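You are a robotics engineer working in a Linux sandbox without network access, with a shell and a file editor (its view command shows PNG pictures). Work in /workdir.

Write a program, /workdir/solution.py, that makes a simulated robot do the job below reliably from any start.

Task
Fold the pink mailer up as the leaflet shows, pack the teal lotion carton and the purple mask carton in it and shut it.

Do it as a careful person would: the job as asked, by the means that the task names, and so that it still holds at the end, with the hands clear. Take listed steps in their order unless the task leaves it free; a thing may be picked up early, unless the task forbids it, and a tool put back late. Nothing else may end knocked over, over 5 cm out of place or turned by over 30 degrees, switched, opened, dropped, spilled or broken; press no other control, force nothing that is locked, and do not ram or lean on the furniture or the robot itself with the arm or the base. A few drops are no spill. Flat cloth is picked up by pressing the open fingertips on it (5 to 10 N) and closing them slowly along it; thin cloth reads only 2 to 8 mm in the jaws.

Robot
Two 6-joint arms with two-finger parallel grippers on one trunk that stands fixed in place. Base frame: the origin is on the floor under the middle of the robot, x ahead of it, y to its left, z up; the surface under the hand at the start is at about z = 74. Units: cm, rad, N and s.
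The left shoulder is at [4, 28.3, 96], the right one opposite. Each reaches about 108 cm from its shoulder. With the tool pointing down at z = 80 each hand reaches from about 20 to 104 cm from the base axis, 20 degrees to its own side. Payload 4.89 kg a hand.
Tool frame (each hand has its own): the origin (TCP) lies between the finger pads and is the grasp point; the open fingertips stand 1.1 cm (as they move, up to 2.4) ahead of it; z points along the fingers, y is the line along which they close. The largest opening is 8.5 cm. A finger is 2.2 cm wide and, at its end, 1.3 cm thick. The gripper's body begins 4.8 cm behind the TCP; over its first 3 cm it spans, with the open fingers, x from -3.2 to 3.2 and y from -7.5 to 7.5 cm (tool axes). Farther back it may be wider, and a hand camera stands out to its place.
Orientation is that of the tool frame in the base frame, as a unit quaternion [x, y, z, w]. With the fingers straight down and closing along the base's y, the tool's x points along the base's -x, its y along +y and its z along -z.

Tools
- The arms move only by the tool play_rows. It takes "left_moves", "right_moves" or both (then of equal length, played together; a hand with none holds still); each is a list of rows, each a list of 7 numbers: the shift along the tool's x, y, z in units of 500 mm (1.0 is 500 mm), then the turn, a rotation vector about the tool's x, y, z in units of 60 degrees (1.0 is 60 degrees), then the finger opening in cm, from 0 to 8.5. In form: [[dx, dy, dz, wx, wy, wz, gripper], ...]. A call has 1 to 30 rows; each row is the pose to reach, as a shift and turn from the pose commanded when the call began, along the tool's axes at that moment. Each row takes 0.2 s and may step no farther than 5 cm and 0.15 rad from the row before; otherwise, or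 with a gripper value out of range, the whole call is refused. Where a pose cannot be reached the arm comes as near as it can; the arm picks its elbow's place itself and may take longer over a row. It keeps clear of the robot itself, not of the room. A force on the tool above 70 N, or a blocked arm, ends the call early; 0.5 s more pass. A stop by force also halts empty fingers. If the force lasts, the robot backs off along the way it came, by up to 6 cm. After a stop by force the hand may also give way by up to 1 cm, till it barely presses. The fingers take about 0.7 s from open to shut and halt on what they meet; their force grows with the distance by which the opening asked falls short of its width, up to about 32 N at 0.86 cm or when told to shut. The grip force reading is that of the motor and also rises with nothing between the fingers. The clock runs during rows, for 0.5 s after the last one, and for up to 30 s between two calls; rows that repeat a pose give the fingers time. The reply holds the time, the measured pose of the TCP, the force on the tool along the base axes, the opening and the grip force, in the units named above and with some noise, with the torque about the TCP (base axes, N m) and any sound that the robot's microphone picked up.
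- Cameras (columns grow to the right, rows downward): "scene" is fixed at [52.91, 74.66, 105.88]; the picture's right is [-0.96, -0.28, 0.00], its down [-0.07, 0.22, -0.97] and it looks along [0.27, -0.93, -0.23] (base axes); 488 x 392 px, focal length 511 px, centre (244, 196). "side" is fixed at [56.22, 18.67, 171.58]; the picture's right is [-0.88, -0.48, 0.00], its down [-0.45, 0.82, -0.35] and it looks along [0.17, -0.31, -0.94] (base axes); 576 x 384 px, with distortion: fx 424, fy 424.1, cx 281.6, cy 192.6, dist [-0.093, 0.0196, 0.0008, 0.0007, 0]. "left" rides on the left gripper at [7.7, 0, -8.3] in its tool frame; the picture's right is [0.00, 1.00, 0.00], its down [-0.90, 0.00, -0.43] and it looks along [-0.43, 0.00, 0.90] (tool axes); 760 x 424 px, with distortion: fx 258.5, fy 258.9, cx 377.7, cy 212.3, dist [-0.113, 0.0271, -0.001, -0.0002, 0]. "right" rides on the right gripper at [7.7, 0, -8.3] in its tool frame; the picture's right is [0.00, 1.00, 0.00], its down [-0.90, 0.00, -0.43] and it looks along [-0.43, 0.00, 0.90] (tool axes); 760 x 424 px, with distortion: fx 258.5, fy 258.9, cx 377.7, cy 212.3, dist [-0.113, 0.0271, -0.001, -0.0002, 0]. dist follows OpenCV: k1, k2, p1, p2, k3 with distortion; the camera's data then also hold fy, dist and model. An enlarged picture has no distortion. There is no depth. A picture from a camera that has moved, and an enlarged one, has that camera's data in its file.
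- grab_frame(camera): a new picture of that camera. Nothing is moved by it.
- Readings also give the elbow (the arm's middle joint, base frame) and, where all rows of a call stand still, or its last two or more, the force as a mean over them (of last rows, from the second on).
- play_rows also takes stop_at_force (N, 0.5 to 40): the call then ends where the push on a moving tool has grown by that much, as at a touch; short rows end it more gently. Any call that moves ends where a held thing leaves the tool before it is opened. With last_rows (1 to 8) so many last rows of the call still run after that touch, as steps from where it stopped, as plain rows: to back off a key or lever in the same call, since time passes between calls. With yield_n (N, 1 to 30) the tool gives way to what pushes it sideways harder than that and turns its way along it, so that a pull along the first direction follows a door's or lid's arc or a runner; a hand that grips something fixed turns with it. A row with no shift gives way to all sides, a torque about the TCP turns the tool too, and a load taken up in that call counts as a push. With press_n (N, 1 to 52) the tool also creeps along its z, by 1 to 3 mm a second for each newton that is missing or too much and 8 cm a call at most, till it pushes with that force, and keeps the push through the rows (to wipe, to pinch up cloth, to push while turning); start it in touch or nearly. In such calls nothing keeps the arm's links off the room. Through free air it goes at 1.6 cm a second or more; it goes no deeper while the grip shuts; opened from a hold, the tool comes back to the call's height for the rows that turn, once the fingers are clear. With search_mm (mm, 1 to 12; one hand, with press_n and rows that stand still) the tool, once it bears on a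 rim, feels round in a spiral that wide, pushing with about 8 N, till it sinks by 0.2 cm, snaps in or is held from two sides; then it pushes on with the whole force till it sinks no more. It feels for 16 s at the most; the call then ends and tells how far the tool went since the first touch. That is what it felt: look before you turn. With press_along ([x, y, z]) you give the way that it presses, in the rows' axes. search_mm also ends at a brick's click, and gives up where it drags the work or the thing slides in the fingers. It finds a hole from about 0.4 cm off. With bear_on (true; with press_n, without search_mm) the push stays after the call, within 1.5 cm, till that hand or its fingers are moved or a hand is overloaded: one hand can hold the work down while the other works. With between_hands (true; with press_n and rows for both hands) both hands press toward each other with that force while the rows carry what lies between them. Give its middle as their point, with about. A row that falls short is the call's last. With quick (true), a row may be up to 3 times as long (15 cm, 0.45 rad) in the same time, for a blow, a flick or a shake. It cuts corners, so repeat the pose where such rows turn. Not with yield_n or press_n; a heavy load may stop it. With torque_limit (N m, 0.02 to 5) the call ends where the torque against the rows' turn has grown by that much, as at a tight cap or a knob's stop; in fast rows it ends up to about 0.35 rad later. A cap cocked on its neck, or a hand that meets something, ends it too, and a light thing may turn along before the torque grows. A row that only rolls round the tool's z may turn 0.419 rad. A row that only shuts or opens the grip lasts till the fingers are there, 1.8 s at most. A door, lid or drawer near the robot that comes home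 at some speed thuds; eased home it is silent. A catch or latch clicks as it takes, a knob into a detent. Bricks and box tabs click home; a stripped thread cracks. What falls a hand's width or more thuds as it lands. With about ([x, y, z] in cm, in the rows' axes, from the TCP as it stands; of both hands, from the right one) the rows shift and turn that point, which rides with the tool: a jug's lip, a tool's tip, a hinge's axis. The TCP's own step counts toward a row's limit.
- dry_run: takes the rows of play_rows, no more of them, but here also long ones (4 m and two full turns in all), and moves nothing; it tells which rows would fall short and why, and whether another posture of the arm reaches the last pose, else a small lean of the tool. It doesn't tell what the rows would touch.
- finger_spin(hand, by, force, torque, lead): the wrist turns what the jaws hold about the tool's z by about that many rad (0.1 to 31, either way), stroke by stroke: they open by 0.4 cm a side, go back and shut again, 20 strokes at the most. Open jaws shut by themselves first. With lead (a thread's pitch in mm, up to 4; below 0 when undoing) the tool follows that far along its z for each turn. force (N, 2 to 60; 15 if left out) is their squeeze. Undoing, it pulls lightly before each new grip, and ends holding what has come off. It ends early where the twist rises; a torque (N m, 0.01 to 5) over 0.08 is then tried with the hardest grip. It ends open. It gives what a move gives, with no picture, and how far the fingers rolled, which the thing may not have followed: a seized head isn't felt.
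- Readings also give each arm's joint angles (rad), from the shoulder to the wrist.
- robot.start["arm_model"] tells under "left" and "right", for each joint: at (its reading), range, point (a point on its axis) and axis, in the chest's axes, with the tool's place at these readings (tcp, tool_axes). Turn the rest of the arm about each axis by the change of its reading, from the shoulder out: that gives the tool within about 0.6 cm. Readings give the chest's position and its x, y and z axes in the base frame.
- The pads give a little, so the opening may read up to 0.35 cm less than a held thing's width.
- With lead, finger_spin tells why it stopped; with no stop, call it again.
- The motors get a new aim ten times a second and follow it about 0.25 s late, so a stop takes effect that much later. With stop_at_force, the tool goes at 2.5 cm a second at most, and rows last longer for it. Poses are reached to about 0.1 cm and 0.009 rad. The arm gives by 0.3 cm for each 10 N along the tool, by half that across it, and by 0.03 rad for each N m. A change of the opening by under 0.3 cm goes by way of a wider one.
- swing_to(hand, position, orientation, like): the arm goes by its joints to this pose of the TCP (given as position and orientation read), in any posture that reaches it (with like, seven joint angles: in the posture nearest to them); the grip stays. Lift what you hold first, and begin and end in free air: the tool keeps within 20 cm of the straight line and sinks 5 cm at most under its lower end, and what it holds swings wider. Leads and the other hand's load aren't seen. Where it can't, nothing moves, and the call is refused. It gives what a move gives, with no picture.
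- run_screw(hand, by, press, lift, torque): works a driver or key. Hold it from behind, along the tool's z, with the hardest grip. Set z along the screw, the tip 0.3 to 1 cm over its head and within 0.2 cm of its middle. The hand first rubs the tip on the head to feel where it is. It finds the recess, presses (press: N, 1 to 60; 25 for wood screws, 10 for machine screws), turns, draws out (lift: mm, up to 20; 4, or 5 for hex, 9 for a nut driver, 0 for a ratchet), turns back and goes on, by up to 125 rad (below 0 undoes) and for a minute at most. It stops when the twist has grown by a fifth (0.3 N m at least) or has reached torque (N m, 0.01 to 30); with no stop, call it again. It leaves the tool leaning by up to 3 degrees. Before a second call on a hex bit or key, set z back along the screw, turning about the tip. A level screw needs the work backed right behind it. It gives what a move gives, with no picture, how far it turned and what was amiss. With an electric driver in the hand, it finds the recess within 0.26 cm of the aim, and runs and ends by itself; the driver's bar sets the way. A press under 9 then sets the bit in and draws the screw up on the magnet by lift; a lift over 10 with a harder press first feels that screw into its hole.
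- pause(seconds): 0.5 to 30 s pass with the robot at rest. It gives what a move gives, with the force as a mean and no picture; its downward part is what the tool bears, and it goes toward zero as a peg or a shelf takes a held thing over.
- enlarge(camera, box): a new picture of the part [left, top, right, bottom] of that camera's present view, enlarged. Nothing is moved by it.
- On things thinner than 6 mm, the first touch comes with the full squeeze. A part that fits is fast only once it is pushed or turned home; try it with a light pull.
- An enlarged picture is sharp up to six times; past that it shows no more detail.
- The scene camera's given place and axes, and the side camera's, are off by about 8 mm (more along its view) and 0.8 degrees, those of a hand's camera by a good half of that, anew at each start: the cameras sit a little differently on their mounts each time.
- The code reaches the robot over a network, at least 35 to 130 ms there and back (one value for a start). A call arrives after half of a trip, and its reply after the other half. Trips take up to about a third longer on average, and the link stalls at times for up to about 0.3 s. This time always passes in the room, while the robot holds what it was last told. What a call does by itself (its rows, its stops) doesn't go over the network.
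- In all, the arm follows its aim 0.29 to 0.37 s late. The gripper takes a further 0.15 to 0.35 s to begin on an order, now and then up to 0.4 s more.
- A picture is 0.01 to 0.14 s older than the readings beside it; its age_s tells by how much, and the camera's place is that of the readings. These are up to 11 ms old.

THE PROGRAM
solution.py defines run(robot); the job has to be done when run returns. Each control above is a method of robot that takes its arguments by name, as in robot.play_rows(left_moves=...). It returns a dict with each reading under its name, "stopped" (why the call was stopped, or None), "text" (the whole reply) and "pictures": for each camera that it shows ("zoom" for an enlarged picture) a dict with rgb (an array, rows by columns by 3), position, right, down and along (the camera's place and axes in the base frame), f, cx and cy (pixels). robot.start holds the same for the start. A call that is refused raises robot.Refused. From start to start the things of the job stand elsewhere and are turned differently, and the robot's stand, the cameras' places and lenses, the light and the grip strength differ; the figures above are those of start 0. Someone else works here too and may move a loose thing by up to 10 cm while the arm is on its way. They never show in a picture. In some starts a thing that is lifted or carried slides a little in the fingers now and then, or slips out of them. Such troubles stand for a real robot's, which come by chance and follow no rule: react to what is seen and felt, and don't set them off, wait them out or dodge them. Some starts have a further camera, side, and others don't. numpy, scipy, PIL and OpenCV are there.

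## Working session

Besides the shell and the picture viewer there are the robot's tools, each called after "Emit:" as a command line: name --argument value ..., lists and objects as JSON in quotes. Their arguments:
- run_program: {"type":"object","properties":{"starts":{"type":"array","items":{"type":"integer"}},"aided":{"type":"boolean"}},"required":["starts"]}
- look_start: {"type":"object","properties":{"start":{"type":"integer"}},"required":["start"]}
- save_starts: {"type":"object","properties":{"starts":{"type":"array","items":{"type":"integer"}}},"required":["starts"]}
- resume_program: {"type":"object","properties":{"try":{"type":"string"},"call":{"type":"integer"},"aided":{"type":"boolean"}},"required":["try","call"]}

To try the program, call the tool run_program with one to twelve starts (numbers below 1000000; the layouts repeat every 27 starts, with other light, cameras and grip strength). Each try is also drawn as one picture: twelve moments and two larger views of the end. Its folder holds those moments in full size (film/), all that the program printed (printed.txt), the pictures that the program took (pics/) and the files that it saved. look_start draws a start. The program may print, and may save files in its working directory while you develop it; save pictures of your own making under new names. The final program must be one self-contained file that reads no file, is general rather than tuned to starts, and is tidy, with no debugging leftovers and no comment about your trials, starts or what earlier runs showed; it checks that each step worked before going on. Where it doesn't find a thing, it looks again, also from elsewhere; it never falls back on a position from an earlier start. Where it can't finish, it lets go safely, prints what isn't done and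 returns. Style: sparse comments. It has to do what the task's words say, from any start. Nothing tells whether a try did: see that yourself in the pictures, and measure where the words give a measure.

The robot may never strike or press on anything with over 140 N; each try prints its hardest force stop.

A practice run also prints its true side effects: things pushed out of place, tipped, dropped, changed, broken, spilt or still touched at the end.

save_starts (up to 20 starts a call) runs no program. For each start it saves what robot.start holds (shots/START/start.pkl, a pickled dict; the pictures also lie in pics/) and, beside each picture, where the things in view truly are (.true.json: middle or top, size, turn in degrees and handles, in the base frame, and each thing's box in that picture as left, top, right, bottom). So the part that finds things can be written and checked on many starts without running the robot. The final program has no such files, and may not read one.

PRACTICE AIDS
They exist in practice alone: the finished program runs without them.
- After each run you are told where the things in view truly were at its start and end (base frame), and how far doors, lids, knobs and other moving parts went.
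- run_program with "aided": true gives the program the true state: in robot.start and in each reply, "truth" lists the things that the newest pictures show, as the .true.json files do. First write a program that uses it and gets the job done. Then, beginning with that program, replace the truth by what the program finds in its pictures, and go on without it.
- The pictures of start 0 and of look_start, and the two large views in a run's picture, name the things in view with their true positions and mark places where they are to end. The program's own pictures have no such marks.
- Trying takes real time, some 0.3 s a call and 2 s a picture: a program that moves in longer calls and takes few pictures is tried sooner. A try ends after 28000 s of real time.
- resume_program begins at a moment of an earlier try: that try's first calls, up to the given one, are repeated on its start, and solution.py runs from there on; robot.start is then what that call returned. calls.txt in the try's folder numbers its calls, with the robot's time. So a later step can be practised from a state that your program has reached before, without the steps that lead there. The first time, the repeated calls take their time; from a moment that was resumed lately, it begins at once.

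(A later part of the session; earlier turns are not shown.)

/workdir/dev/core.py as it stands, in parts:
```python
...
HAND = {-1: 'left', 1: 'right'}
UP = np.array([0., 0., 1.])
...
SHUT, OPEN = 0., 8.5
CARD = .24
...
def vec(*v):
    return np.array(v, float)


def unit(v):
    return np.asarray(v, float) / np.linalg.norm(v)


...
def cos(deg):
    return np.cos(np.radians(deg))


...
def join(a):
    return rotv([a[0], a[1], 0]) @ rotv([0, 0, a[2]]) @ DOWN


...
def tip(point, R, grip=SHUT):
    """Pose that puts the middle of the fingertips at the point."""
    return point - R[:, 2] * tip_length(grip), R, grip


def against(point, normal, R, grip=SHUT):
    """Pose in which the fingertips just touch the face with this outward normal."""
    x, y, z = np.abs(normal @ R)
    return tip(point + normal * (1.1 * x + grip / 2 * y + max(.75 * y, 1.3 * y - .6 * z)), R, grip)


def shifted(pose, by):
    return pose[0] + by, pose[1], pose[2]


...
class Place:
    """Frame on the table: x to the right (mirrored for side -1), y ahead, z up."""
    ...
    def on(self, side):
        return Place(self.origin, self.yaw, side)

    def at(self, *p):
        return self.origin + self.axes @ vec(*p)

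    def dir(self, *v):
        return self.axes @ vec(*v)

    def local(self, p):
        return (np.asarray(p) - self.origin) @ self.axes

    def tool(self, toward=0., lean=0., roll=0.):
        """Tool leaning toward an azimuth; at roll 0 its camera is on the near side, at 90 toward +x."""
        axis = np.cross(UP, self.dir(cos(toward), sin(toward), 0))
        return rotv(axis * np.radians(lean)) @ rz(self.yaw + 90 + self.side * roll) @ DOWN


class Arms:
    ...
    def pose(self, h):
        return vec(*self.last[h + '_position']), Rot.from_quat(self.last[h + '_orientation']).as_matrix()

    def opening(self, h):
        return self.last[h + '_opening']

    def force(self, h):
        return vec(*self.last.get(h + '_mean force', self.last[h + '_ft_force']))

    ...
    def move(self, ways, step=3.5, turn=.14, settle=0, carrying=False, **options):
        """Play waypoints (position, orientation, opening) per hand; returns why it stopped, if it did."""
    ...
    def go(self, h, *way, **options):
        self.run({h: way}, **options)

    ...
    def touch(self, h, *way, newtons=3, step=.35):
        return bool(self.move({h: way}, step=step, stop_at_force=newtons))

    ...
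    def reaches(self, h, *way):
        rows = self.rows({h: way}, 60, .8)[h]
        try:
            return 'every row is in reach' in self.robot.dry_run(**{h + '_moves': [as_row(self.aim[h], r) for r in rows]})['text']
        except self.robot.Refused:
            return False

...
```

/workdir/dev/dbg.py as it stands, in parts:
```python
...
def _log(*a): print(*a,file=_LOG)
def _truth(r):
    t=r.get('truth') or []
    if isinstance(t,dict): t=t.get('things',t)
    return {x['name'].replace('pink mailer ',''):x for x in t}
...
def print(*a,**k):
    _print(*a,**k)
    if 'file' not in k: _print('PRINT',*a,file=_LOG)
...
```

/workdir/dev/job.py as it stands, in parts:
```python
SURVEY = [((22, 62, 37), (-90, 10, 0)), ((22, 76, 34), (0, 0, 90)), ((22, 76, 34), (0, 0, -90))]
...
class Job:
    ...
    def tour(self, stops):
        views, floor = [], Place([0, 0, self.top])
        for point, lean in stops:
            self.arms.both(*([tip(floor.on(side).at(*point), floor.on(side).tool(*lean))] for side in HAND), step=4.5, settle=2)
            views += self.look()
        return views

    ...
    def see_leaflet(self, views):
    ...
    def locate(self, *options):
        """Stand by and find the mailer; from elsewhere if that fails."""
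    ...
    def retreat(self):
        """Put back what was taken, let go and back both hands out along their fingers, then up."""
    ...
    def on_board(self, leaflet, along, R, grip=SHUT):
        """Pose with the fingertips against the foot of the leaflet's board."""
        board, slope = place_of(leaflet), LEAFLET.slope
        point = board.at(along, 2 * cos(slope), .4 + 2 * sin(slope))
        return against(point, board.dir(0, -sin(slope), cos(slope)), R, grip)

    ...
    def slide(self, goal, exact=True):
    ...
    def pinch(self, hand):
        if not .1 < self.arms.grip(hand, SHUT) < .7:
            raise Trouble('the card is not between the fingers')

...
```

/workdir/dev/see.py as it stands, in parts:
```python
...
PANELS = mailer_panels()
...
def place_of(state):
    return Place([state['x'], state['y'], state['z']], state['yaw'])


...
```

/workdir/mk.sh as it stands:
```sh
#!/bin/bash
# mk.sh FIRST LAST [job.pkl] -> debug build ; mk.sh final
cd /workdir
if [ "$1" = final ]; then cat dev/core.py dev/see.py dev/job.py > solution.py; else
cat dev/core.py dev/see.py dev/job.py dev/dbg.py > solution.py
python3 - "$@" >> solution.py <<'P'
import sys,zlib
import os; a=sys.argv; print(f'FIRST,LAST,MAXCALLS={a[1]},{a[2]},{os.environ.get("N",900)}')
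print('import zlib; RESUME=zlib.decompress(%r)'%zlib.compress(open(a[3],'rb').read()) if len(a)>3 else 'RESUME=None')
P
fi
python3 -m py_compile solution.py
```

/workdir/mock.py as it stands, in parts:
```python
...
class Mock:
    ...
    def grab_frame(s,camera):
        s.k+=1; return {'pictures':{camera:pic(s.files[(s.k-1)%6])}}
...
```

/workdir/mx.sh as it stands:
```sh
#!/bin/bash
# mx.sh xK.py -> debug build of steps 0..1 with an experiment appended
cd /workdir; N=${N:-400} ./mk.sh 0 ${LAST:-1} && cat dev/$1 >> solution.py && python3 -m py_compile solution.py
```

```bash
cd /workdir && cat > dev/x9.py <<'P'

HANDLES = {'front': 7, 'flap': 5.5, 'left inner': 3.2, 'right inner': 3.2}
def _look(self):
    self.locate()
    return self.see_leaflet(self.views) or self.see_leaflet(self.tour(SURVEY[:1]))
def _tr(self):
    T = _truth(self.arms.last); m = T.get('pink mailer')
    return (f"{m['centre'][0]},{m['yaw']:.0f} " if m else '') + ' '.join(f"{s}{T[k]['now']:.0f}" for k, s in _SH.items() if k in T and abs(T[k]['now']) > 4.5)
def handle(self):
    blank = place_of(self.mailer)
    catch = blank.local(place_of(self.leaflet).at(self.catch()[0], 0, 0))[:2]
    name = min(HANDLES, key=lambda n: unit(catch - PANELS[n][1]) @ PANELS[n][2] + .5 * blank.dir(*PANELS[n][2], 0)[0])
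    _, point, (x, y), _ = PANELS[name]
    point = point + vec(y, -x) * np.clip((catch - point) @ vec(y, -x), -HANDLES[name], HANDLES[name])
    return name, Place(blank.at(*point, CARD / 2), blank.yaw + np.degrees(np.arctan2(x, -y)))
def _pull(self):
    arms = self.arms
    for _ in range(5):
        name, crease = handle(self)
        draw = crease.origin[0] - (self.edge - .5 - crease.dir(0, -3.4, 0)[0] - abs(crease.dir(1.1, 0, 0)[0]))
        _log('  NOTE draw', name, round(draw, 1), round(crease.yaw + 90))
        if draw < 0: break
        blank = place_of(self.mailer)
        try: self.slide(Place(blank.origin - vec(1.05 * draw + 1.8, 0, 0), blank.yaw), exact=False)
        except Trouble as t: _log('  NOTE', t); self.retreat()
        self.leaflet['x'] -= .8 * draw
        _look(self)
        if not self.catch(): raise SystemExit('FREE by dragging')
    else: raise SystemExit('no overhang')
    board, (along, depth) = place_of(self.leaflet), self.catch()
    def hold(frame, out, z, tilt, grip=SHUT):
        return (*tip(frame.at(0, -out, z), frame.tool(-90, 90 - tilt, 90))[:2], grip)
    for side in sorted(HAND, key=lambda s: -s * board.at(along, 0, 0)[1]):
        frame = crease.on(side)
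        before = hold(frame, 3, .2, 50, OPEN)
        if arms.reaches(HAND[side], shifted(before, 10 * UP), before, hold(frame, 0, 2.4, 90)): break
    hand, pusher = HAND[side], HAND[-side]
    _log('  NOTE pinch', name, crease.origin, round(crease.yaw), hand, 'catch', round(along, 1), round(depth, 1))
    arms.go(hand, shifted(before, 10 * UP), before)
    arms.go(hand, hold(frame, .4, .2, 50, OPEN), hold(frame, .6, 1.5, 50, 7.5), hold(frame, 1.4, 1.6, 50), step=.7, settle=2)
    self.pinch(hand)
    shift = vec(self.edge + 2.5 - crease.origin[0], 0, 0)
    frame, board = Place(crease.origin + shift, crease.yaw, side), Place(board.origin + shift, board.yaw)
    self.leaflet['x'] += shift[0]
    arms.go(hand, hold(frame, 0, 2.4, 90), step=1, turn=.1)
    arms.go(hand, hold(frame, 0, 2.4, 90, .9), settle=2)
    arms.go(hand, hold(frame, 0, -.15, 90, .9), step=.4, settle=2)
    _log('  NOTE seat', arms.force(hand), arms.pose(hand)[0], _tr(self))
    self.pinch(hand)
    arms.go(hand, hold(frame, 0, .4, 100), turn=.1)
    a, b = board.local(frame.origin), board.local(frame.at(0, 1, 0))
    cross = a[0] - a[1] * (b[0] - a[0]) / (b[1] - a[1])
    spot = np.clip((cross + along) / 2, -18, 18)
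    stop = self.on_board(self.leaflet, spot, board.on(-side).tool(-20, 42))
    way, ahead = unit((frame.origin - board.at(spot, 0, 0)) * [1, 1, 0]), board.dir(0, 1, 0)
    _log('  NOTE stop', round(cross, 1), round(spot, 1), stop[0], way)
    arms.go(pusher, shifted(stop, board.on(-side).dir(14, -6, 9)), shifted(stop, 2 * UP - 3 * ahead))
    arms.touch(pusher, shifted(stop, -2 * ahead), shifted(stop, 2.5 * ahead), newtons=6, step=.5)
    _log('  NOTE touched', round((arms.pose(pusher)[0] - stop[0]) @ ahead, 1))
    self.robot.grab_frame(camera='scene')
    wanted, start = min(1.6 * arms.last[hand + '_grasp_force'], 50), arms.aim[hand]
    _log('  NOTE wanted', wanted)
    direction = [float(v) for v in way @ start[1]]
    t0, wait, out, last = arms.last['time'], 2, [], None
    while arms.last['time'] < t0 + 330:
        why = arms.move({hand: [arms.aim[hand]]}, settle=7, press_n=min(wanted, 20 + 12 * len(out)), press_along=direction, bear_on=True)
        pull = -arms.force(hand) @ way
        if not why and pull > 8: arms.wait(wait)
        gone = (arms.pose(hand)[0] - start[0]) @ way
        out.append(f"t{arms.last['time'] - t0:.0f} {gone:.2f} A{pull:.0f},{-arms.force(hand) @ way:.0f} g{arms.opening(hand):.2f} M{arms.last[hand + '_moment'][2]:.1f} B{arms.force(pusher) @ way:.0f},{arms.force(pusher)[2]:.0f} [{_tr(self)}]" + ('!' if why else ''))
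        if last is not None: wait = min(2 * wait, 30) if gone - last < .5 else max(wait / 2, 2)
        last = gone
        arms.aim[hand] = (*arms.pose(hand), SHUT)
        if gone > depth + 7 or not .1 < arms.opening(hand) < 3 or sum('!' in o for o in out) > 5: break
    _log('  TIP', ' | '.join(out))
    self.robot.grab_frame(camera='scene')
    if gone < depth + 7: arms.move({hand: [shifted(arms.aim[hand], -2 * way)]}, step=1); gone -= 2
    advance = np.clip(gone - 1, 0, depth + 4)
    arms.move({hand: [hold(frame, 0, .4, 100)], pusher: [shifted(arms.aim[pusher], -advance * way)]}, step=1)
    arms.move({pusher: [shifted(arms.aim[pusher], v) for v in (-2 * ahead, board.on(-side).dir(14, -6, 9))]}, step=2.5)
    self.leaflet['x'] += advance / 2
    arms.go(hand, hold(frame, 0, .5, 75), hold(frame, 0, .5, 75, 5), hold(frame, 0, 8, 90, 5), step=2, turn=.1)
    _log('  NOTE released', _tr(self))
    def iron(lean, grip): return against(frame.at(0, 4 - grip / 2 * cos(lean), -.6), UP, frame.tool(90, lean, 90), grip)
    arms.move({hand: [shifted(iron(35, 5.5), frame.dir(0, 3, 7)), shifted(iron(35, 5.5), frame.dir(0, 1, 1.5))]}, step=2.5)
    arms.move({hand: [iron(35, 5.5), iron(24, 6.2), iron(12, 6.9), iron(0, 7.5)]}, step=.6, turn=.07)
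    arms.wait(5)
    _log('  NOTE ironed', arms.force(hand), _tr(self))
    arms.go(hand, shifted(arms.aim[hand], 2 * UP), shifted(arms.aim[hand], 12 * UP), step=2)
    self.mailer.update(x=self.mailer['x'] + shift[0])
    _look(self)
    _log('  NOTE after', _tr(self))
def _fb(self):
    if not self.catch(): raise SystemExit('FREE at once')
    try: _pull(self)
    except Trouble as t: raise SystemExit(str(t))
    raise SystemExit('caught' if self.catch() else 'FREE')
Job.free_blank = _fb
P
./mx.sh x9.py && python3 - <<'P'
import os; os.chdir('/workdir')
exec(open('dev/core.py').read())
for x,y in ((0,-1),(0,1),(1,0),(-1,0)):
    print((x,y),Place([0,0,0],np.degrees(np.arctan2(x,-y))).dir(0,-1,0).round(2))
P
```

```text
(0, -1) [ 0. -1.  0.]
(0, 1) [0. 1. 0.]
(1, 0) [ 1. -0.  0.]
(-1, 0) [-1. -0.  0.]
```

Emit:
run_program --starts '[0,4,13,14,17,18,22]' --aided true

```text
start 0: the program crashed; ended at 130 s after 57 calls; force stops 0; side effects: none; picture: runs/057_start0/film.png
truly, at the start (base frame, cm): pink mailer middle [77.7, -6.1, 74.3], turned -59.0 degrees; teal lotion carton middle [76.9, 20.4, 74.9], turned -165.0 degrees; pink mailer inside top [78.0, -5.9, 74.4], turned -59.0 degrees; purple mask carton middle [69.4, -35.1, 74.9], turned -21.0 degrees; pink mailer left inner wall middle [68.1, 9.8, 74.1], turned to 0.0 degrees (shut 90.0, open 0.0); pink mailer left wall top middle [69.8, 6.9, 74.1], turned to 0.1 degrees (shut 90.0, open 0.0); pink mailer right front ear middle [76.4, -19.5, 74.4], turned to -0.0 degrees (shut 90.0, open 0.0); pink mailer left outer wall middle [71.5, 4.0, 74.1], turned to 0.7 degrees (shut 90.0, open 0.0); pink mailer front wall middle [70.7, -10.4, 74.3], turned to 0.0 degrees (shut 90.0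, open 0.0); pink mailer left front ear middle [65.2, -1.1, 74.2], turned to 0.9 degrees (shut 90.0, open 0.0); pink mailer left back ear middle [79.0, 7.2, 74.2], turned to 0.9 degrees (shut 90.0, open 0.0); teal colour bowl middle [70.3, -53.0, 76.6], turned 20.0 degrees; pink mailer right outer wall middle [83.9, -16.3, 74.4], turned to -0.6 degrees (shut 90.0, open 0.0); pink mailer right wall top middle [85.6, -19.2, 74.4], turned to -0.2 degrees (shut 90.0, open 0.0); pink mailer right inner wall middle [87.3, -22.0, 74.4], turned to -0.1 degrees (shut 90.0, open 0.0); clamp bar middle [78.0, 44.8, 75.4], turned 0.0 degrees
truly, at the end (base frame, cm): pink mailer middle [62.1, -5.4, 74.3], turned -61.0 degrees; teal lotion carton middle [76.4, 20.4, 74.9], turned -166.0 degrees; pink mailer inside top [62.4, -5.2, 74.4], turned -61.0 degrees; purple mask carton middle [69.5, -35.7, 74.9], turned -15.0 degrees; pink mailer right front ear middle [60.3, -18.6, 75.2], turned to 0.3 degrees (shut 90.0, open 0.0); pink mailer right wall top middle [69.5, -18.7, 74.4], turned to -0.2 degrees (shut 90.0, open 0.0); pink mailer right inner wall middle [71.1, -21.6, 74.4], turned to -0.1 degrees (shut 90.0, open 0.0); pink mailer right outer wall middle [67.8, -15.8, 74.4], turned to -0.4 degrees (shut 90.0, open 0.0); pink mailer front wall middle [55.0, -9.3, 75.1], turned to 16.9 degrees (shut 90.0, open 0.0); pink mailer left inner wall middle [53.1, 10.9, 74.1], turned to -0.1 degrees (shut 90.0, open 0.0); pink mailer left wall top middle [54.7, 8.0, 74.1], turned to 0.1 degrees (shut 90.0, open 0.0); pink mailer left back ear middle [63.9, 7.9, 74.2], turned to 1.1 degrees (shut 90.0, open 0.0); pink mailer left lid wing middle [71.5, 11.2, 74.2], turned to 1.1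 degrees (shut 90.0, open 0.0); pink mailer left outer wall middle [56.3, 5.0, 74.1], turned to 0.7 degrees (shut 90.0, open 0.0); pink mailer right back ear middle [74.3, -10.9, 74.4], turned to 0.1 degrees (shut 90.0, open 0.0); pink mailer left front ear middle [49.9, 0.2, 75.0], turned to 0.6 degrees (shut 90.0, open 0.0)
truly, parts that move: pink mailer left inner wall turns from 90 (shut) to 0 (open) degrees: 0 at the start, -0.1 to 0 on the way, -0.1 at the end; pink mailer left wall top turns from 90 (shut) to 0 (open) degrees: 0.1 at the start, -0.1 to 0.1 on the way, 0.1 at the end; pink mailer right front ear turns from 90 (shut) to 0 (open) degrees: -0 at the start, -0 to 0.3 on the way, 0.3 at the end; pink mailer left outer wall turns from 90 (shut) to 0 (open) degrees: 0.7 at the start, -0.5 to 0.8 on the way, 0.7 at the end; pink mailer front wall turns from 90 (shut) to 0 (open) degrees: 0 at the start, 0 to 100.8 on the way, 16.9 at the end; pink mailer left front ear turns from 90 (shut) to 0 (open) degrees: 0.9 at the start, 0.6 to 0.9 on the way, 0.6 at the end; pink mailer left back ear turns from 90 (shut) to 0 (open) degrees: 0.9 at the start, 0.6 to 1.1 on the way, 1.1 at the end; pink mailer right outer wall turns from 90 (shut) to 0 (open) degrees: -0.6 at the start, -3.2 to -0 on the way, -0.4 at the end
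caught

start 4: the program crashed; ended at 217 s after 72 calls; force stops 0; side effects: none; picture: runs/057_start4/film.png
truly, at the start (base frame, cm): pink mailer middle [73.4, -2.7, 74.2], turned -25.0 degrees; teal lotion carton middle [73.1, 35.2, 74.9], turned -97.0 degrees; pink mailer inside top [73.6, -2.4, 74.4], turned -25.0 degrees; purple mask carton middle [79.9, -31.2, 74.9], turned 82.0 degrees; pink mailer left lid wing middle [71.4, 16.2, 74.3], turned to -0.0 degrees (shut 90.0, open 0.0); pink mailer left back ear middle [67.2, 9.2, 74.3], turned to -0.0 degrees (shut 90.0, open 0.0); pink mailer left inner wall middle [56.7, 5.2, 74.3], turned to 0.0 degrees (shut 90.0, open 0.0); pink mailer left wall top middle [59.6, 3.8, 74.2], turned to 0.1 degrees (shut 90.0, open 0.0); pink mailer left outer wall middle [62.7, 2.4, 74.2], turned to 0.1 degrees (shut 90.0, open 0.0); pink mailer lid middle [80.4, 12.0, 74.3], turned to -0.5 degrees (shut 90.0, open 0.0); pink mailer back wall middle [77.0, 4.7, 74.3], turned to -1.1 degrees (shut 90.0, open 0.0); pink mailer front wall middle [69.9, -10.1, 74.2], turned to 1.1 degrees (shut 90.0, open 0.0); pink mailer tuck flap middle [83.7, 18.9, 74.2], turned to 0.0 degrees (shut 90.0, open 0.0); pink mailer left front ear middle [60.3, -5.4, 74.2], turned to 0.2 degrees (shut 90.0, open 0.0); clamp bar middle [73.0, 44.8, 75.4], turned 0.0 degrees; pink mailer right front ear middle [79.7, -14.6, 74.2], turned to 0.2 degrees (shut 90.0, open 0.0)
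truly, at the end (base frame, cm): pink mailer middle [71.6, -8.9, 74.2], turned 2.0 degrees; teal lotion carton middle [73.1, 35.2, 74.9], turned -97.0 degrees; pink mailer inside top [71.6, -8.5, 74.4], turned 2.0 degrees; purple mask carton middle [79.9, -31.2, 74.9], turned 82.0 degrees; pink mailer left front ear middle [61.2, -17.4, 74.2], turned to 0.5 degrees (shut 90.0, open 0.0); pink mailer left inner wall middle [54.1, -9.6, 76.5], turned to 47.9 degrees (shut 90.0, open 0.0); pink mailer left wall top middle [56.3, -9.5, 74.3], turned to 1.2 degrees (shut 90.0, open 0.0); pink mailer left outer wall middle [59.7, -9.4, 74.2], turned to -0.0 degrees (shut 90.0, open 0.0); pink mailer left lid wing middle [61.1, 6.9, 74.3], turned to 0.3 degrees (shut 90.0, open 0.0); pink mailer front wall middle [71.9, -17.1, 74.2], turned to 1.1 degrees (shut 90.0, open 0.0); pink mailer tuck flap middle [70.7, 15.0, 74.2], turned to 0.4 degrees (shut 90.0, open 0.0); pink mailer left back ear middle [60.6, -1.3, 74.3], turned to -1.4 degrees (shut 90.0, open 0.0); pink mailer lid middle [71.0, 7.3, 74.3], turned to -0.6 degrees (shut 90.0, open 0.0); clamp bar middle [73.0, 44.8, 75.4], turned 0.0 degrees; teal colour bowl middle [65.3, -53.0, 76.6], turned 20.0 degrees; clamp bar middle [73.0, 49.0, 75.4], turned 0.0 degrees
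truly, parts that move: pink mailer left lid wing turns from 90 (shut) to 0 (open) degrees: -0 at the start, -0 to 0.3 on the way, 0.3 at the end; pink mailer left back ear turns from 90 (shut) to 0 (open) degrees: -0 at the start, -1.6 to 0.1 on the way, -1.4 at the end; pink mailer left inner wall turns from 90 (shut) to 0 (open) degrees: 0 at the start, 0 to 89.5 on the way, 47.9 at the end; pink mailer left wall top turns from 90 (shut) to 0 (open) degrees: 0.1 at the start, 0 to 13.2 on the way, 1.2 at the end; pink mailer left outer wall turns from 90 (shut) to 0 (open) degrees: 0.1 at the start, -0.2 to 5.4 on the way, -0 at the end; pink mailer lid turns from 90 (shut) to 0 (open) degrees: -0.5 at the start, -0.7 to 0.2 on the way, -0.6 at the end; pink mailer back wall turns from 90 (shut) to 0 (open) degrees: -1.1 at the start, -1.4 to -0.1 on the way, -1.3 at the end; pink mailer front wall turns from 90 (shut) to 0 (open) degrees: 1.1 at the start, 0.6 to 1.1 on the way, 1.1 at the end
caught

start 13: the program crashed; ended at 313 s after 77 calls; force stops 0; side effects: none; picture: runs/057_start13/film.png
truly, at the start (base frame, cm): pink mailer middle [77.7, 0.1, 74.2], turned -127.0 degrees; teal lotion carton middle [69.3, 29.1, 74.9], turned -63.0 degrees; pink mailer inside top [78.0, -0.1, 74.4], turned -127.0 degrees; purple mask carton middle [77.3, -27.7, 74.9], turned -30.0 degrees; pink mailer left front ear middle [77.7, 13.6, 74.2], turned to -0.0 degrees (shut 90.0, open 0.0); clamp bar middle [73.0, 54.8, 75.4], turned 0.0 degrees; teal colour bowl middle [65.3, -43.0, 76.6], turned 20.0 degrees; tint tray middle [67.5, -69.0, 76.6], turned -90.0 degrees; pink mailer front wall middle [71.1, 5.1, 74.2], turned to 0.1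 degrees (shut 90.0, open 0.0); clamp bar middle [73.0, 59.0, 75.4], turned 0.0 degrees; bar rest middle [73.0, 59.0, 74.5], turned 0.0 degrees; pink mailer left wall top middle [86.9, 12.3, 74.2], turned to 0.2 degrees (shut 90.0, open 0.0); pink mailer left inner wall middle [88.9, 14.9, 74.2], turned to 0.4 degrees (shut 90.0, open 0.0); pink mailer left outer wall middle [84.8, 9.6, 74.2], turned to -0.7 degrees (shut 90.0, open 0.0)
truly, at the end (base frame, cm): pink mailer middle [51.6, -0.6, 74.1], turned -141.0 degrees; teal lotion carton middle [65.3, 30.7, 74.9], turned -95.0 degrees; pink mailer inside top [51.9, -0.9, 74.3], turned -141.0 degrees; purple mask carton middle [77.1, -28.0, 74.9], turned -26.0 degrees; pink mailer right lid wing middle [54.3, -19.4, 74.2], turned to 0.2 degrees (shut 90.0, open 0.0); pink mailer right back ear middle [48.4, -13.6, 74.2], turned to 0.5 degrees (shut 90.0, open 0.0); pink mailer lid middle [61.9, -13.1, 74.3], turned to -0.1 degrees (shut 90.0, open 0.0); pink mailer left front ear middle [54.9, 12.4, 75.0], turned to -0.9 degrees (shut 90.0, open 0.0); pink mailer tuck flap middle [66.8, -19.1, 74.4], turned to 0.4 degrees (shut 90.0, open 0.0); pink mailer back wall middle [56.9, -6.9, 74.2], turned to 0.2 degrees (shut 90.0, open 0.0); pink mailer right wall top middle [39.8, -10.2, 74.0], turned to 0.0 degrees (shut 90.0, open 0.0); pink mailer right outer wall middle [42.4, -8.1, 74.1], turned to -0.1 degrees (shut 90.0, open 0.0); pink mailer right inner wall middle [37.3, -12.3, 74.0], turned to 0.0 degrees (shut 90.0, open 0.0); teal colour bowl middle [65.3, -43.0, 76.6], turned 20.0 degrees; pink mailer left inner wall middle [66.0, 11.2, 74.2], turned to 0.4 degrees (shut 90.0, open 0.0); pink mailer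 left wall top middle [63.5, 9.1, 74.2], turned to 0.2 degrees (shut 90.0, open 0.0)
truly, parts that move: pink mailer left front ear turns from 90 (shut) to 0 (open) degrees: -0 at the start, -2.3 to 7.4 on the way, -0.9 at the end; pink mailer front wall turns from 90 (shut) to 0 (open) degrees: 0.1 at the start, -0 to 100.1 on the way, 16.3 at the end; pink mailer left wall top turns from 90 (shut) to 0 (open) degrees: 0.2 at the start, 0.1 to 0.5 on the way, 0.2 at the end; pink mailer left inner wall turns from 90 (shut) to 0 (open) degrees: 0.4 at the start, 0.3 to 0.7 on the way, 0.4 at the end; pink mailer left outer wall turns from 90 (shut) to 0 (open) degrees: -0.7 at the start, -1.6 to 0.1 on the way, -0.5 at the end; pink mailer right inner wall turns from 90 (shut) to 0 (open) degrees: 0.1 at the start, 0 to 0.1 on the way, 0 at the end; pink mailer right wall top turns from 90 (shut) to 0 (open) degrees: 0.2 at the start, 0 to 0.2 on the way, 0 at the end; pink mailer right outer wall turns from 90 (shut) to 0 (open) degrees: -0.1 at the start, -1.3 to 0.5 on the way, -0.1 at the end
caught

start 14: the program crashed; ended at 174 s after 71 calls; force stops 0; side effects: none; picture: runs/057_start14/film.png
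truly, at the start (base frame, cm): pink mailer middle [81.1, 16.7, 74.2], turned 160.0 degrees; teal lotion carton middle [88.4, 36.0, 74.9], turned -43.0 degrees; pink mailer inside top [80.9, 16.3, 74.3], turned 160.0 degrees; purple mask carton middle [98.8, -16.2, 74.9], turned -4.0 degrees; pink mailer right inner wall middle [63.6, 23.1, 74.2], turned to -0.0 degrees (shut 90.0, open 0.0); pink mailer right wall top middle [66.7, 22.0, 74.2], turned to -0.0 degrees (shut 90.0, open 0.0); pink mailer right front ear middle [73.8, 27.9, 74.2], turned to -0.0 degrees (shut 90.0, open 0.0); pink mailer right outer wall middle [69.9, 20.8, 74.2], turned to -0.0 degrees (shut 90.0, open 0.0); pink mailer right back ear middle [68.2, 12.8, 74.2], turned to 0.1 degrees (shut 90.0, open 0.0); pink mailer front wall middle [83.9, 24.3, 74.2], turned to -0.2 degrees (shut 90.0, open 0.0); clamp bar middle [83.0, 59.8, 75.4], turned 0.0 degrees; pink mailer right lid wing middle [66.1, 4.9, 74.2], turned to 0.1 degrees (shut 90.0, open 0.0)
truly, at the end (base frame, cm): pink mailer middle [81.1, 13.7, 74.2], turned 161.0 degrees; teal lotion carton middle [88.4, 36.0, 74.9], turned -43.0 degrees; pink mailer inside top [81.0, 13.4, 74.3], turned 161.0 degrees; purple mask carton middle [98.8, -16.2, 74.9], turned -4.0 degrees; pink mailer right inner wall middle [64.5, 19.5, 76.3], turned to 47.1 degrees (shut 90.0, open 0.0); pink mailer right front ear middle [73.6, 24.9, 74.2], turned to 0.3 degrees (shut 90.0, open 0.0); pink mailer tuck flap middle [73.4, -8.9, 74.2], turned to 0.1 degrees (shut 90.0, open 0.0); pink mailer right wall top middle [66.7, 18.7, 74.1], turned to 0.4 degrees (shut 90.0, open 0.0); pink mailer right outer wall middle [69.9, 17.6, 74.1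], turned to 0.1 degrees (shut 90.0, open 0.0); teal colour bowl middle [75.3, -38.0, 76.6], turned 20.0 degrees; pink mailer right lid wing middle [66.5, 1.6, 74.2], turned to 0.4 degrees (shut 90.0, open 0.0); pink mailer lid middle [75.8, -1.6, 74.2], turned to -0.0 degrees (shut 90.0, open 0.0); pink mailer right back ear middle [68.4, 9.6, 74.2], turned to 0.4 degrees (shut 90.0, open 0.0); pink mailer front wall middle [83.8, 21.5, 74.2], turned to 0.0 degrees (shut 90.0, open 0.0); pink mailer left lid wing middle [85.2, -4.8, 74.2], turned to 0.8 degrees (shut 90.0, open 0.0); pink mailer back wall middle [78.5, 6.0, 74.2], turned to -0.0 degrees (shut 90.0, open 0.0)
truly, parts that move: pink mailer right inner wall turns from 90 (shut) to 0 (open) degrees: -0 at the start, -0 to 89.1 on the way, 47.1 at the end; pink mailer right wall top turns from 90 (shut) to 0 (open) degrees: -0 at the start, -1.1 to 13.5 on the way, 0.4 at the end; pink mailer right front ear turns from 90 (shut) to 0 (open) degrees: -0 at the start, -0.4 to 0.4 on the way, 0.3 at the end; pink mailer right outer wall turns from 90 (shut) to 0 (open) degrees: -0 at the start, -0.2 to 5.2 on the way, 0.1 at the end; pink mailer right back ear turns from 90 (shut) to 0 (open) degrees: 0.1 at the start, 0.1 to 0.5 on the way, 0.4 at the end; pink mailer front wall turns from 90 (shut) to 0 (open) degrees: -0.2 at the start, -0.8 to 0.1 on the way, 0 at the end; pink mailer right lid wing turns from 90 (shut) to 0 (open) degrees: 0.1 at the start, 0.1 to 0.4 on the way, 0.4 at the end; pink mailer tuck flap turns from 90 (shut) to 0 (open) degrees: 0 at the start, -0.3 to 0.1 on the way, 0.1 at the end
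caught

start 17: the program crashed; ended at 456 s after 83 calls; force stops 0; side effects: none; picture: runs/057_start17/film.png
truly, at the start (base frame, cm): pink mailer middle [79.0, 14.4, 74.3], turned -81.0 degrees; teal lotion carton middle [70.0, 39.8, 74.9], turned -93.0 degrees; pink mailer inside top [79.4, 14.5, 74.4], turned -81.0 degrees; purple mask carton middle [67.3, -12.7, 74.9], turned -46.0 degrees; pink mailer left inner wall middle [76.1, 32.8, 74.3], turned to -0.0 degrees (shut 90.0, open 0.0); pink mailer left front ear middle [69.4, 23.8, 74.2], turned to -0.0 degrees (shut 90.0, open 0.0); pink mailer left wall top middle [76.6, 29.5, 74.3], turned to -0.1 degrees (shut 90.0, open 0.0); clamp bar middle [78.0, 59.8, 75.4], turned 0.0 degrees; pink mailer right front ear middle [72.6, 2.5, 74.2], turned to 0.1 degrees (shut 90.0, open 0.0); pink mailer left outer wall middle [77.1, 26.2, 74.3], turned to -0.4 degrees (shut 90.0, open 0.0); clamp bar middle [78.0, 64.0, 75.4], turned 0.0 degrees; bar rest middle [78.0, 64.0, 74.5], turned 0.0 degrees; clamp bar middle [78.0, 68.2, 75.4], turned 0.0 degrees; pink mailer front wall middle [70.9, 13.1, 74.2], turned to 0.0 degrees (shut 90.0, open 0.0); pink mailer right inner wall middle [81.8, -4.0, 74.2], turned to -0.0 degrees (shut 90.0, open 0.0); pink mailer right wall top middle [81.3, -0.7, 74.2], turned to -0.0 degrees (shut 90.0, open 0.0)
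truly, at the end (base frame, cm): pink mailer middle [62.8, 14.9, 74.2], turned -76.0 degrees; teal lotion carton middle [67.5, 41.7, 74.9], turned -123.0 degrees; pink mailer inside top [63.2, 15.0, 74.3], turned -76.0 degrees; purple mask carton middle [67.1, -13.1, 74.9], turned -43.0 degrees; pink mailer left inner wall middle [58.4, 33.0, 74.3], turned to 0.3 degrees (shut 90.0, open 0.0); pink mailer left wall top middle [59.2, 29.8, 74.2], turned to 0.2 degrees (shut 90.0, open 0.0); pink mailer left outer wall middle [60.0, 26.5, 74.2], turned to -0.2 degrees (shut 90.0, open 0.0); pink mailer left front ear middle [52.5, 23.5, 75.0], turned to 0.2 degrees (shut 90.0, open 0.0); pink mailer left back ear middle [68.1, 27.3, 74.3], turned to 0.3 degrees (shut 90.0, open 0.0); pink mailer right inner wall middle [67.2, -3.1, 74.2], turned to 0.2 degrees (shut 90.0, open 0.0); pink mailer front wall middle [55.0, 13.0, 75.0], turned to 15.2 degrees (shut 90.0, open 0.0); pink mailer left lid wing middle [76.2, 28.4, 74.3], turned to 0.0 degrees (shut 90.0, open 0.0); teal colour bowl middle [70.3, -38.0, 76.6], turned 20.0 degrees; pink mailer right front ear middle [57.6, 2.6, 74.9], turned to 0.5 degrees (shut 90.0, open 0.0); pink mailer right wall top middle [66.4, 0.1, 74.2], turned to -0.0 degrees (shut 90.0, open 0.0); pink mailer back wall middle [70.8, 16.9, 74.2], turned to 0.3 degrees (shut 90.0, open 0.0)
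truly, parts that move: pink mailer left inner wall turns from 90 (shut) to 0 (open) degrees: -0 at the start, -0 to 0.9 on the way, 0.3 at the end; pink mailer left front ear turns from 90 (shut) to 0 (open) degrees: -0 at the start, -0 to 0.3 on the way, 0.2 at the end; pink mailer left wall top turns from 90 (shut) to 0 (open) degrees: -0.1 at the start, -0.1 to 0.6 on the way, 0.2 at the end; pink mailer right front ear turns from 90 (shut) to 0 (open) degrees: 0.1 at the start, 0.1 to 0.5 on the way, 0.5 at the end; pink mailer left outer wall turns from 90 (shut) to 0 (open) degrees: -0.4 at the start, -1.8 to 0.3 on the way, -0.2 at the end; pink mailer front wall turns from 90 (shut) to 0 (open) degrees: 0 at the start, -0.3 to 103.2 on the way, 15.2 at the end; pink mailer right inner wall turns from 90 (shut) to 0 (open) degrees: -0 at the start, -0 to 0.6 on the way, 0.2 at the end; pink mailer right wall top turns from 90 (shut) to 0 (open) degrees: -0 at the start, -0 to 0.4 on the way, -0 at the end
caught

start 18: the program crashed; ended at 60 s after 31 calls; force stops 0; side effects: care box left inner is still touched; picture: runs/057_start18/film.png
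truly, at the start (base frame, cm): pink mailer middle [79.7, -14.8, 74.3], turned -17.0 degrees; teal lotion carton middle [72.8, 18.6, 74.9], turned -29.0 degrees; pink mailer inside top [79.8, -14.4, 74.4], turned -17.0 degrees; purple mask carton middle [70.1, -33.6, 74.9], turned -5.0 degrees; pink mailer left lid wing middle [75.0, 3.6, 74.5], turned to -0.0 degrees (shut 90.0, open 0.0); pink mailer left inner wall middle [61.9, -9.4, 74.3], turned to -0.0 degrees (shut 90.0, open 0.0); pink mailer left back ear middle [71.8, -4.0, 74.4], turned to -0.0 degrees (shut 90.0, open 0.0); pink mailer left wall top middle [65.1, -10.4, 74.3], turned to -0.0 degrees (shut 90.0, open 0.0); teal colour bowl middle [65.3, -48.0, 76.6], turned 20.0 degrees; pink mailer left front ear middle [67.1, -19.4, 74.2], turned to 0.0 degrees (shut 90.0, open 0.0); pink mailer left outer wall middle [68.3, -11.4, 74.3], turned to -0.0 degrees (shut 90.0, open 0.0); pink mailer front wall middle [77.3, -22.6, 74.2], turned to 0.6 degrees (shut 90.0, open 0.0); pink mailer lid middle [84.4, 0.7, 74.5], turned to -0.0 degrees (shut 90.0, open 0.0); pink mailer tuck flap middle [86.7, 8.0, 74.5], turned to -0.0 degrees (shut 90.0, open 0.0); pink mailer back wall middle [82.1, -7.0, 74.4], turned to -0.4 degrees (shut 90.0, open 0.0); pink colour bowl middle [82.3, -49.0, 76.6], turned -20.0 degrees
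truly, at the end (base frame, cm): pink mailer middle [71.2, -15.4, 74.2], turned -14.0 degrees; teal lotion carton middle [72.8, 18.6, 74.9], turned -29.0 degrees; pink mailer inside top [71.3, -15.0, 74.4], turned -14.0 degrees; purple mask carton middle [70.1, -33.6, 74.9], turned -5.0 degrees; pink mailer left inner wall middle [53.6, -11.0, 76.0], turned to 27.3 degrees (shut 90.0, open 0.0); pink mailer left wall top middle [56.3, -11.7, 74.2], turned to 7.2 degrees (shut 90.0, open 0.0); pink mailer left outer wall middle [59.6, -12.5, 74.2], turned to -0.2 degrees (shut 90.0, open 0.0); pink mailer left back ear middle [62.7, -5.0, 74.3], turned to -0.0 degrees (shut 90.0, open 0.0); pink mailer left front ear middle [58.8, -20.6, 74.2], turned to 0.1 degrees (shut 90.0, open 0.0); pink mailer left lid wing middle [65.5, 2.8, 74.2], turned to -0.0 degrees (shut 90.0, open 0.0); pink mailer back wall middle [73.1, -7.4, 74.3], turned to -1.0 degrees (shut 90.0, open 0.0); pink mailer front wall middle [69.2, -23.3, 74.2], turned to 1.2 degrees (shut 90.0, open 0.0); pink mailer lid middle [75.1, 0.4, 74.2], turned to -0.3 degrees (shut 90.0, open 0.0); pink mailer tuck flap middle [77.0, 7.8, 74.2], turned to 0.9 degrees (shut 90.0, open 0.0); pink mailer right back ear middle [83.5, -10.2, 74.3], turned to -0.0 degrees (shut 90.0, open 0.0); pink mailer right outer wall middle [82.7, -18.3, 74.2], turned to 0.0 degrees (shut 90.0, open 0.0)
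truly, parts that move: pink mailer left lid wing turns from 90 (shut) to 0 (open) degrees: -0 at the start, -0 to -0 on the way, -0 at the end; pink mailer left inner wall turns from 90 (shut) to 0 (open) degrees: -0 at the start, -0 to 27.3 on the way, 27.3 at the end; pink mailer left back ear turns from 90 (shut) to 0 (open) degrees: -0 at the start, -0 to -0 on the way, -0 at the end; pink mailer left wall top turns from 90 (shut) to 0 (open) degrees: -0 at the start, -0 to 8 on the way, 7.2 at the end; pink mailer left front ear turns from 90 (shut) to 0 (open) degrees: 0 at the start, 0 to 0.1 on the way, 0.1 at the end; pink mailer left outer wall turns from 90 (shut) to 0 (open) degrees: -0 at the start, -0.2 to 0.2 on the way, -0.2 at the end; pink mailer front wall turns from 90 (shut) to 0 (open) degrees: 0.6 at the start, 0.6 to 1.2 on the way, 1.2 at the end; pink mailer lid turns from 90 (shut) to 0 (open) degrees: -0 at the start, -0.3 to 1.7 on the way, -0.3 at the end
the card is not between the fingers

start 22: the program crashed; ended at 162 s after 98 calls; force stops 0; side effects: none; picture: runs/057_start22/film.png
truly, at the start (base frame, cm): pink mailer middle [75.5, 1.2, 74.2], turned -69.0 degrees; teal lotion carton middle [72.1, 31.4, 74.9], turned 124.0 degrees; pink mailer inside top [75.9, 1.3, 74.4], turned -69.0 degrees; purple mask carton middle [84.4, -27.0, 74.9], turned 89.0 degrees; pink mailer left inner wall middle [69.0, 18.6, 74.1], turned to -0.0 degrees (shut 90.0, open 0.0); pink mailer right front ear middle [71.7, -11.7, 74.4], turned to -0.0 degrees (shut 90.0, open 0.0); pink mailer left wall top middle [70.1, 15.5, 74.1], turned to 0.0 degrees (shut 90.0, open 0.0); clamp bar middle [73.0, 44.8, 75.4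], turned 0.0 degrees; pink mailer left front ear middle [64.2, 8.4, 74.2], turned to 0.7 degrees (shut 90.0, open 0.0); pink mailer left outer wall middle [71.3, 12.3, 74.1], turned to 0.7 degrees (shut 90.0, open 0.0); clamp bar middle [73.0, 49.0, 75.4], turned 0.0 degrees; pink mailer front wall middle [67.9, -1.7, 74.2], turned to -0.0 degrees (shut 90.0, open 0.0); bar rest middle [73.0, 49.0, 74.5], turned 0.0 degrees; pink mailer right wall top middle [80.9, -13.2, 74.3], turned to -0.0 degrees (shut 90.0, open 0.0); pink mailer right inner wall middle [82.0, -16.2, 74.2], turned to -0.0 degrees (shut 90.0, open 0.0); pink mailer right outer wall middle [79.7, -10.0, 74.3], turned to -1.3 degrees (shut 90.0, open 0.0)
truly, at the end (base frame, cm): pink mailer middle [85.4, -4.9, 74.3], turned -62.0 degrees; teal lotion carton middle [72.1, 31.4, 74.9], turned 124.0 degrees; pink mailer inside top [85.7, -4.7, 74.4], turned -62.0 degrees; purple mask carton middle [81.5, -28.5, 74.9], turned 121.0 degrees; pink mailer left inner wall middle [76.6, 11.5, 74.2], turned to 0.0 degrees (shut 90.0, open 0.0); pink mailer front wall middle [78.2, -8.8, 74.3], turned to 0.3 degrees (shut 90.0, open 0.0); pink mailer left wall top middle [78.1, 8.6, 74.2], turned to 0.1 degrees (shut 90.0, open 0.0); pink mailer right front ear middle [83.4, -18.2, 74.4], turned to 0.7 degrees (shut 90.0, open 0.0)
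truly, parts that move: pink mailer left inner wall turns from 90 (shut) to 0 (open) degrees: -0 at the start, -0.1 to 0.4 on the way, 0 at the end; pink mailer right front ear turns from 90 (shut) to 0 (open) degrees: -0 at the start, -0 to 0.9 on the way, 0.7 at the end; pink mailer left wall top turns from 90 (shut) to 0 (open) degrees: 0 at the start, -0.3 to 0.5 on the way, 0.1 at the end; pink mailer left front ear turns from 90 (shut) to 0 (open) degrees: 0.7 at the start, 0.7 to 1.1 on the way, 0.9 at the end; pink mailer left outer wall turns from 90 (shut) to 0 (open) degrees: 0.7 at the start, -1 to 0.8 on the way, 0.7 at the end; pink mailer front wall turns from 90 (shut) to 0 (open) degrees: -0 at the start, -0.9 to 0.8 on the way, 0.3 at the end; pink mailer right wall top turns from 90 (shut) to 0 (open) degrees: -0 at the start, -0.5 to -0 on the way, -0.2 at the end; pink mailer right inner wall turns from 90 (shut) to 0 (open) degrees: -0 at the start, -0.3 to -0 on the way, 0 at the end
no overhang
```

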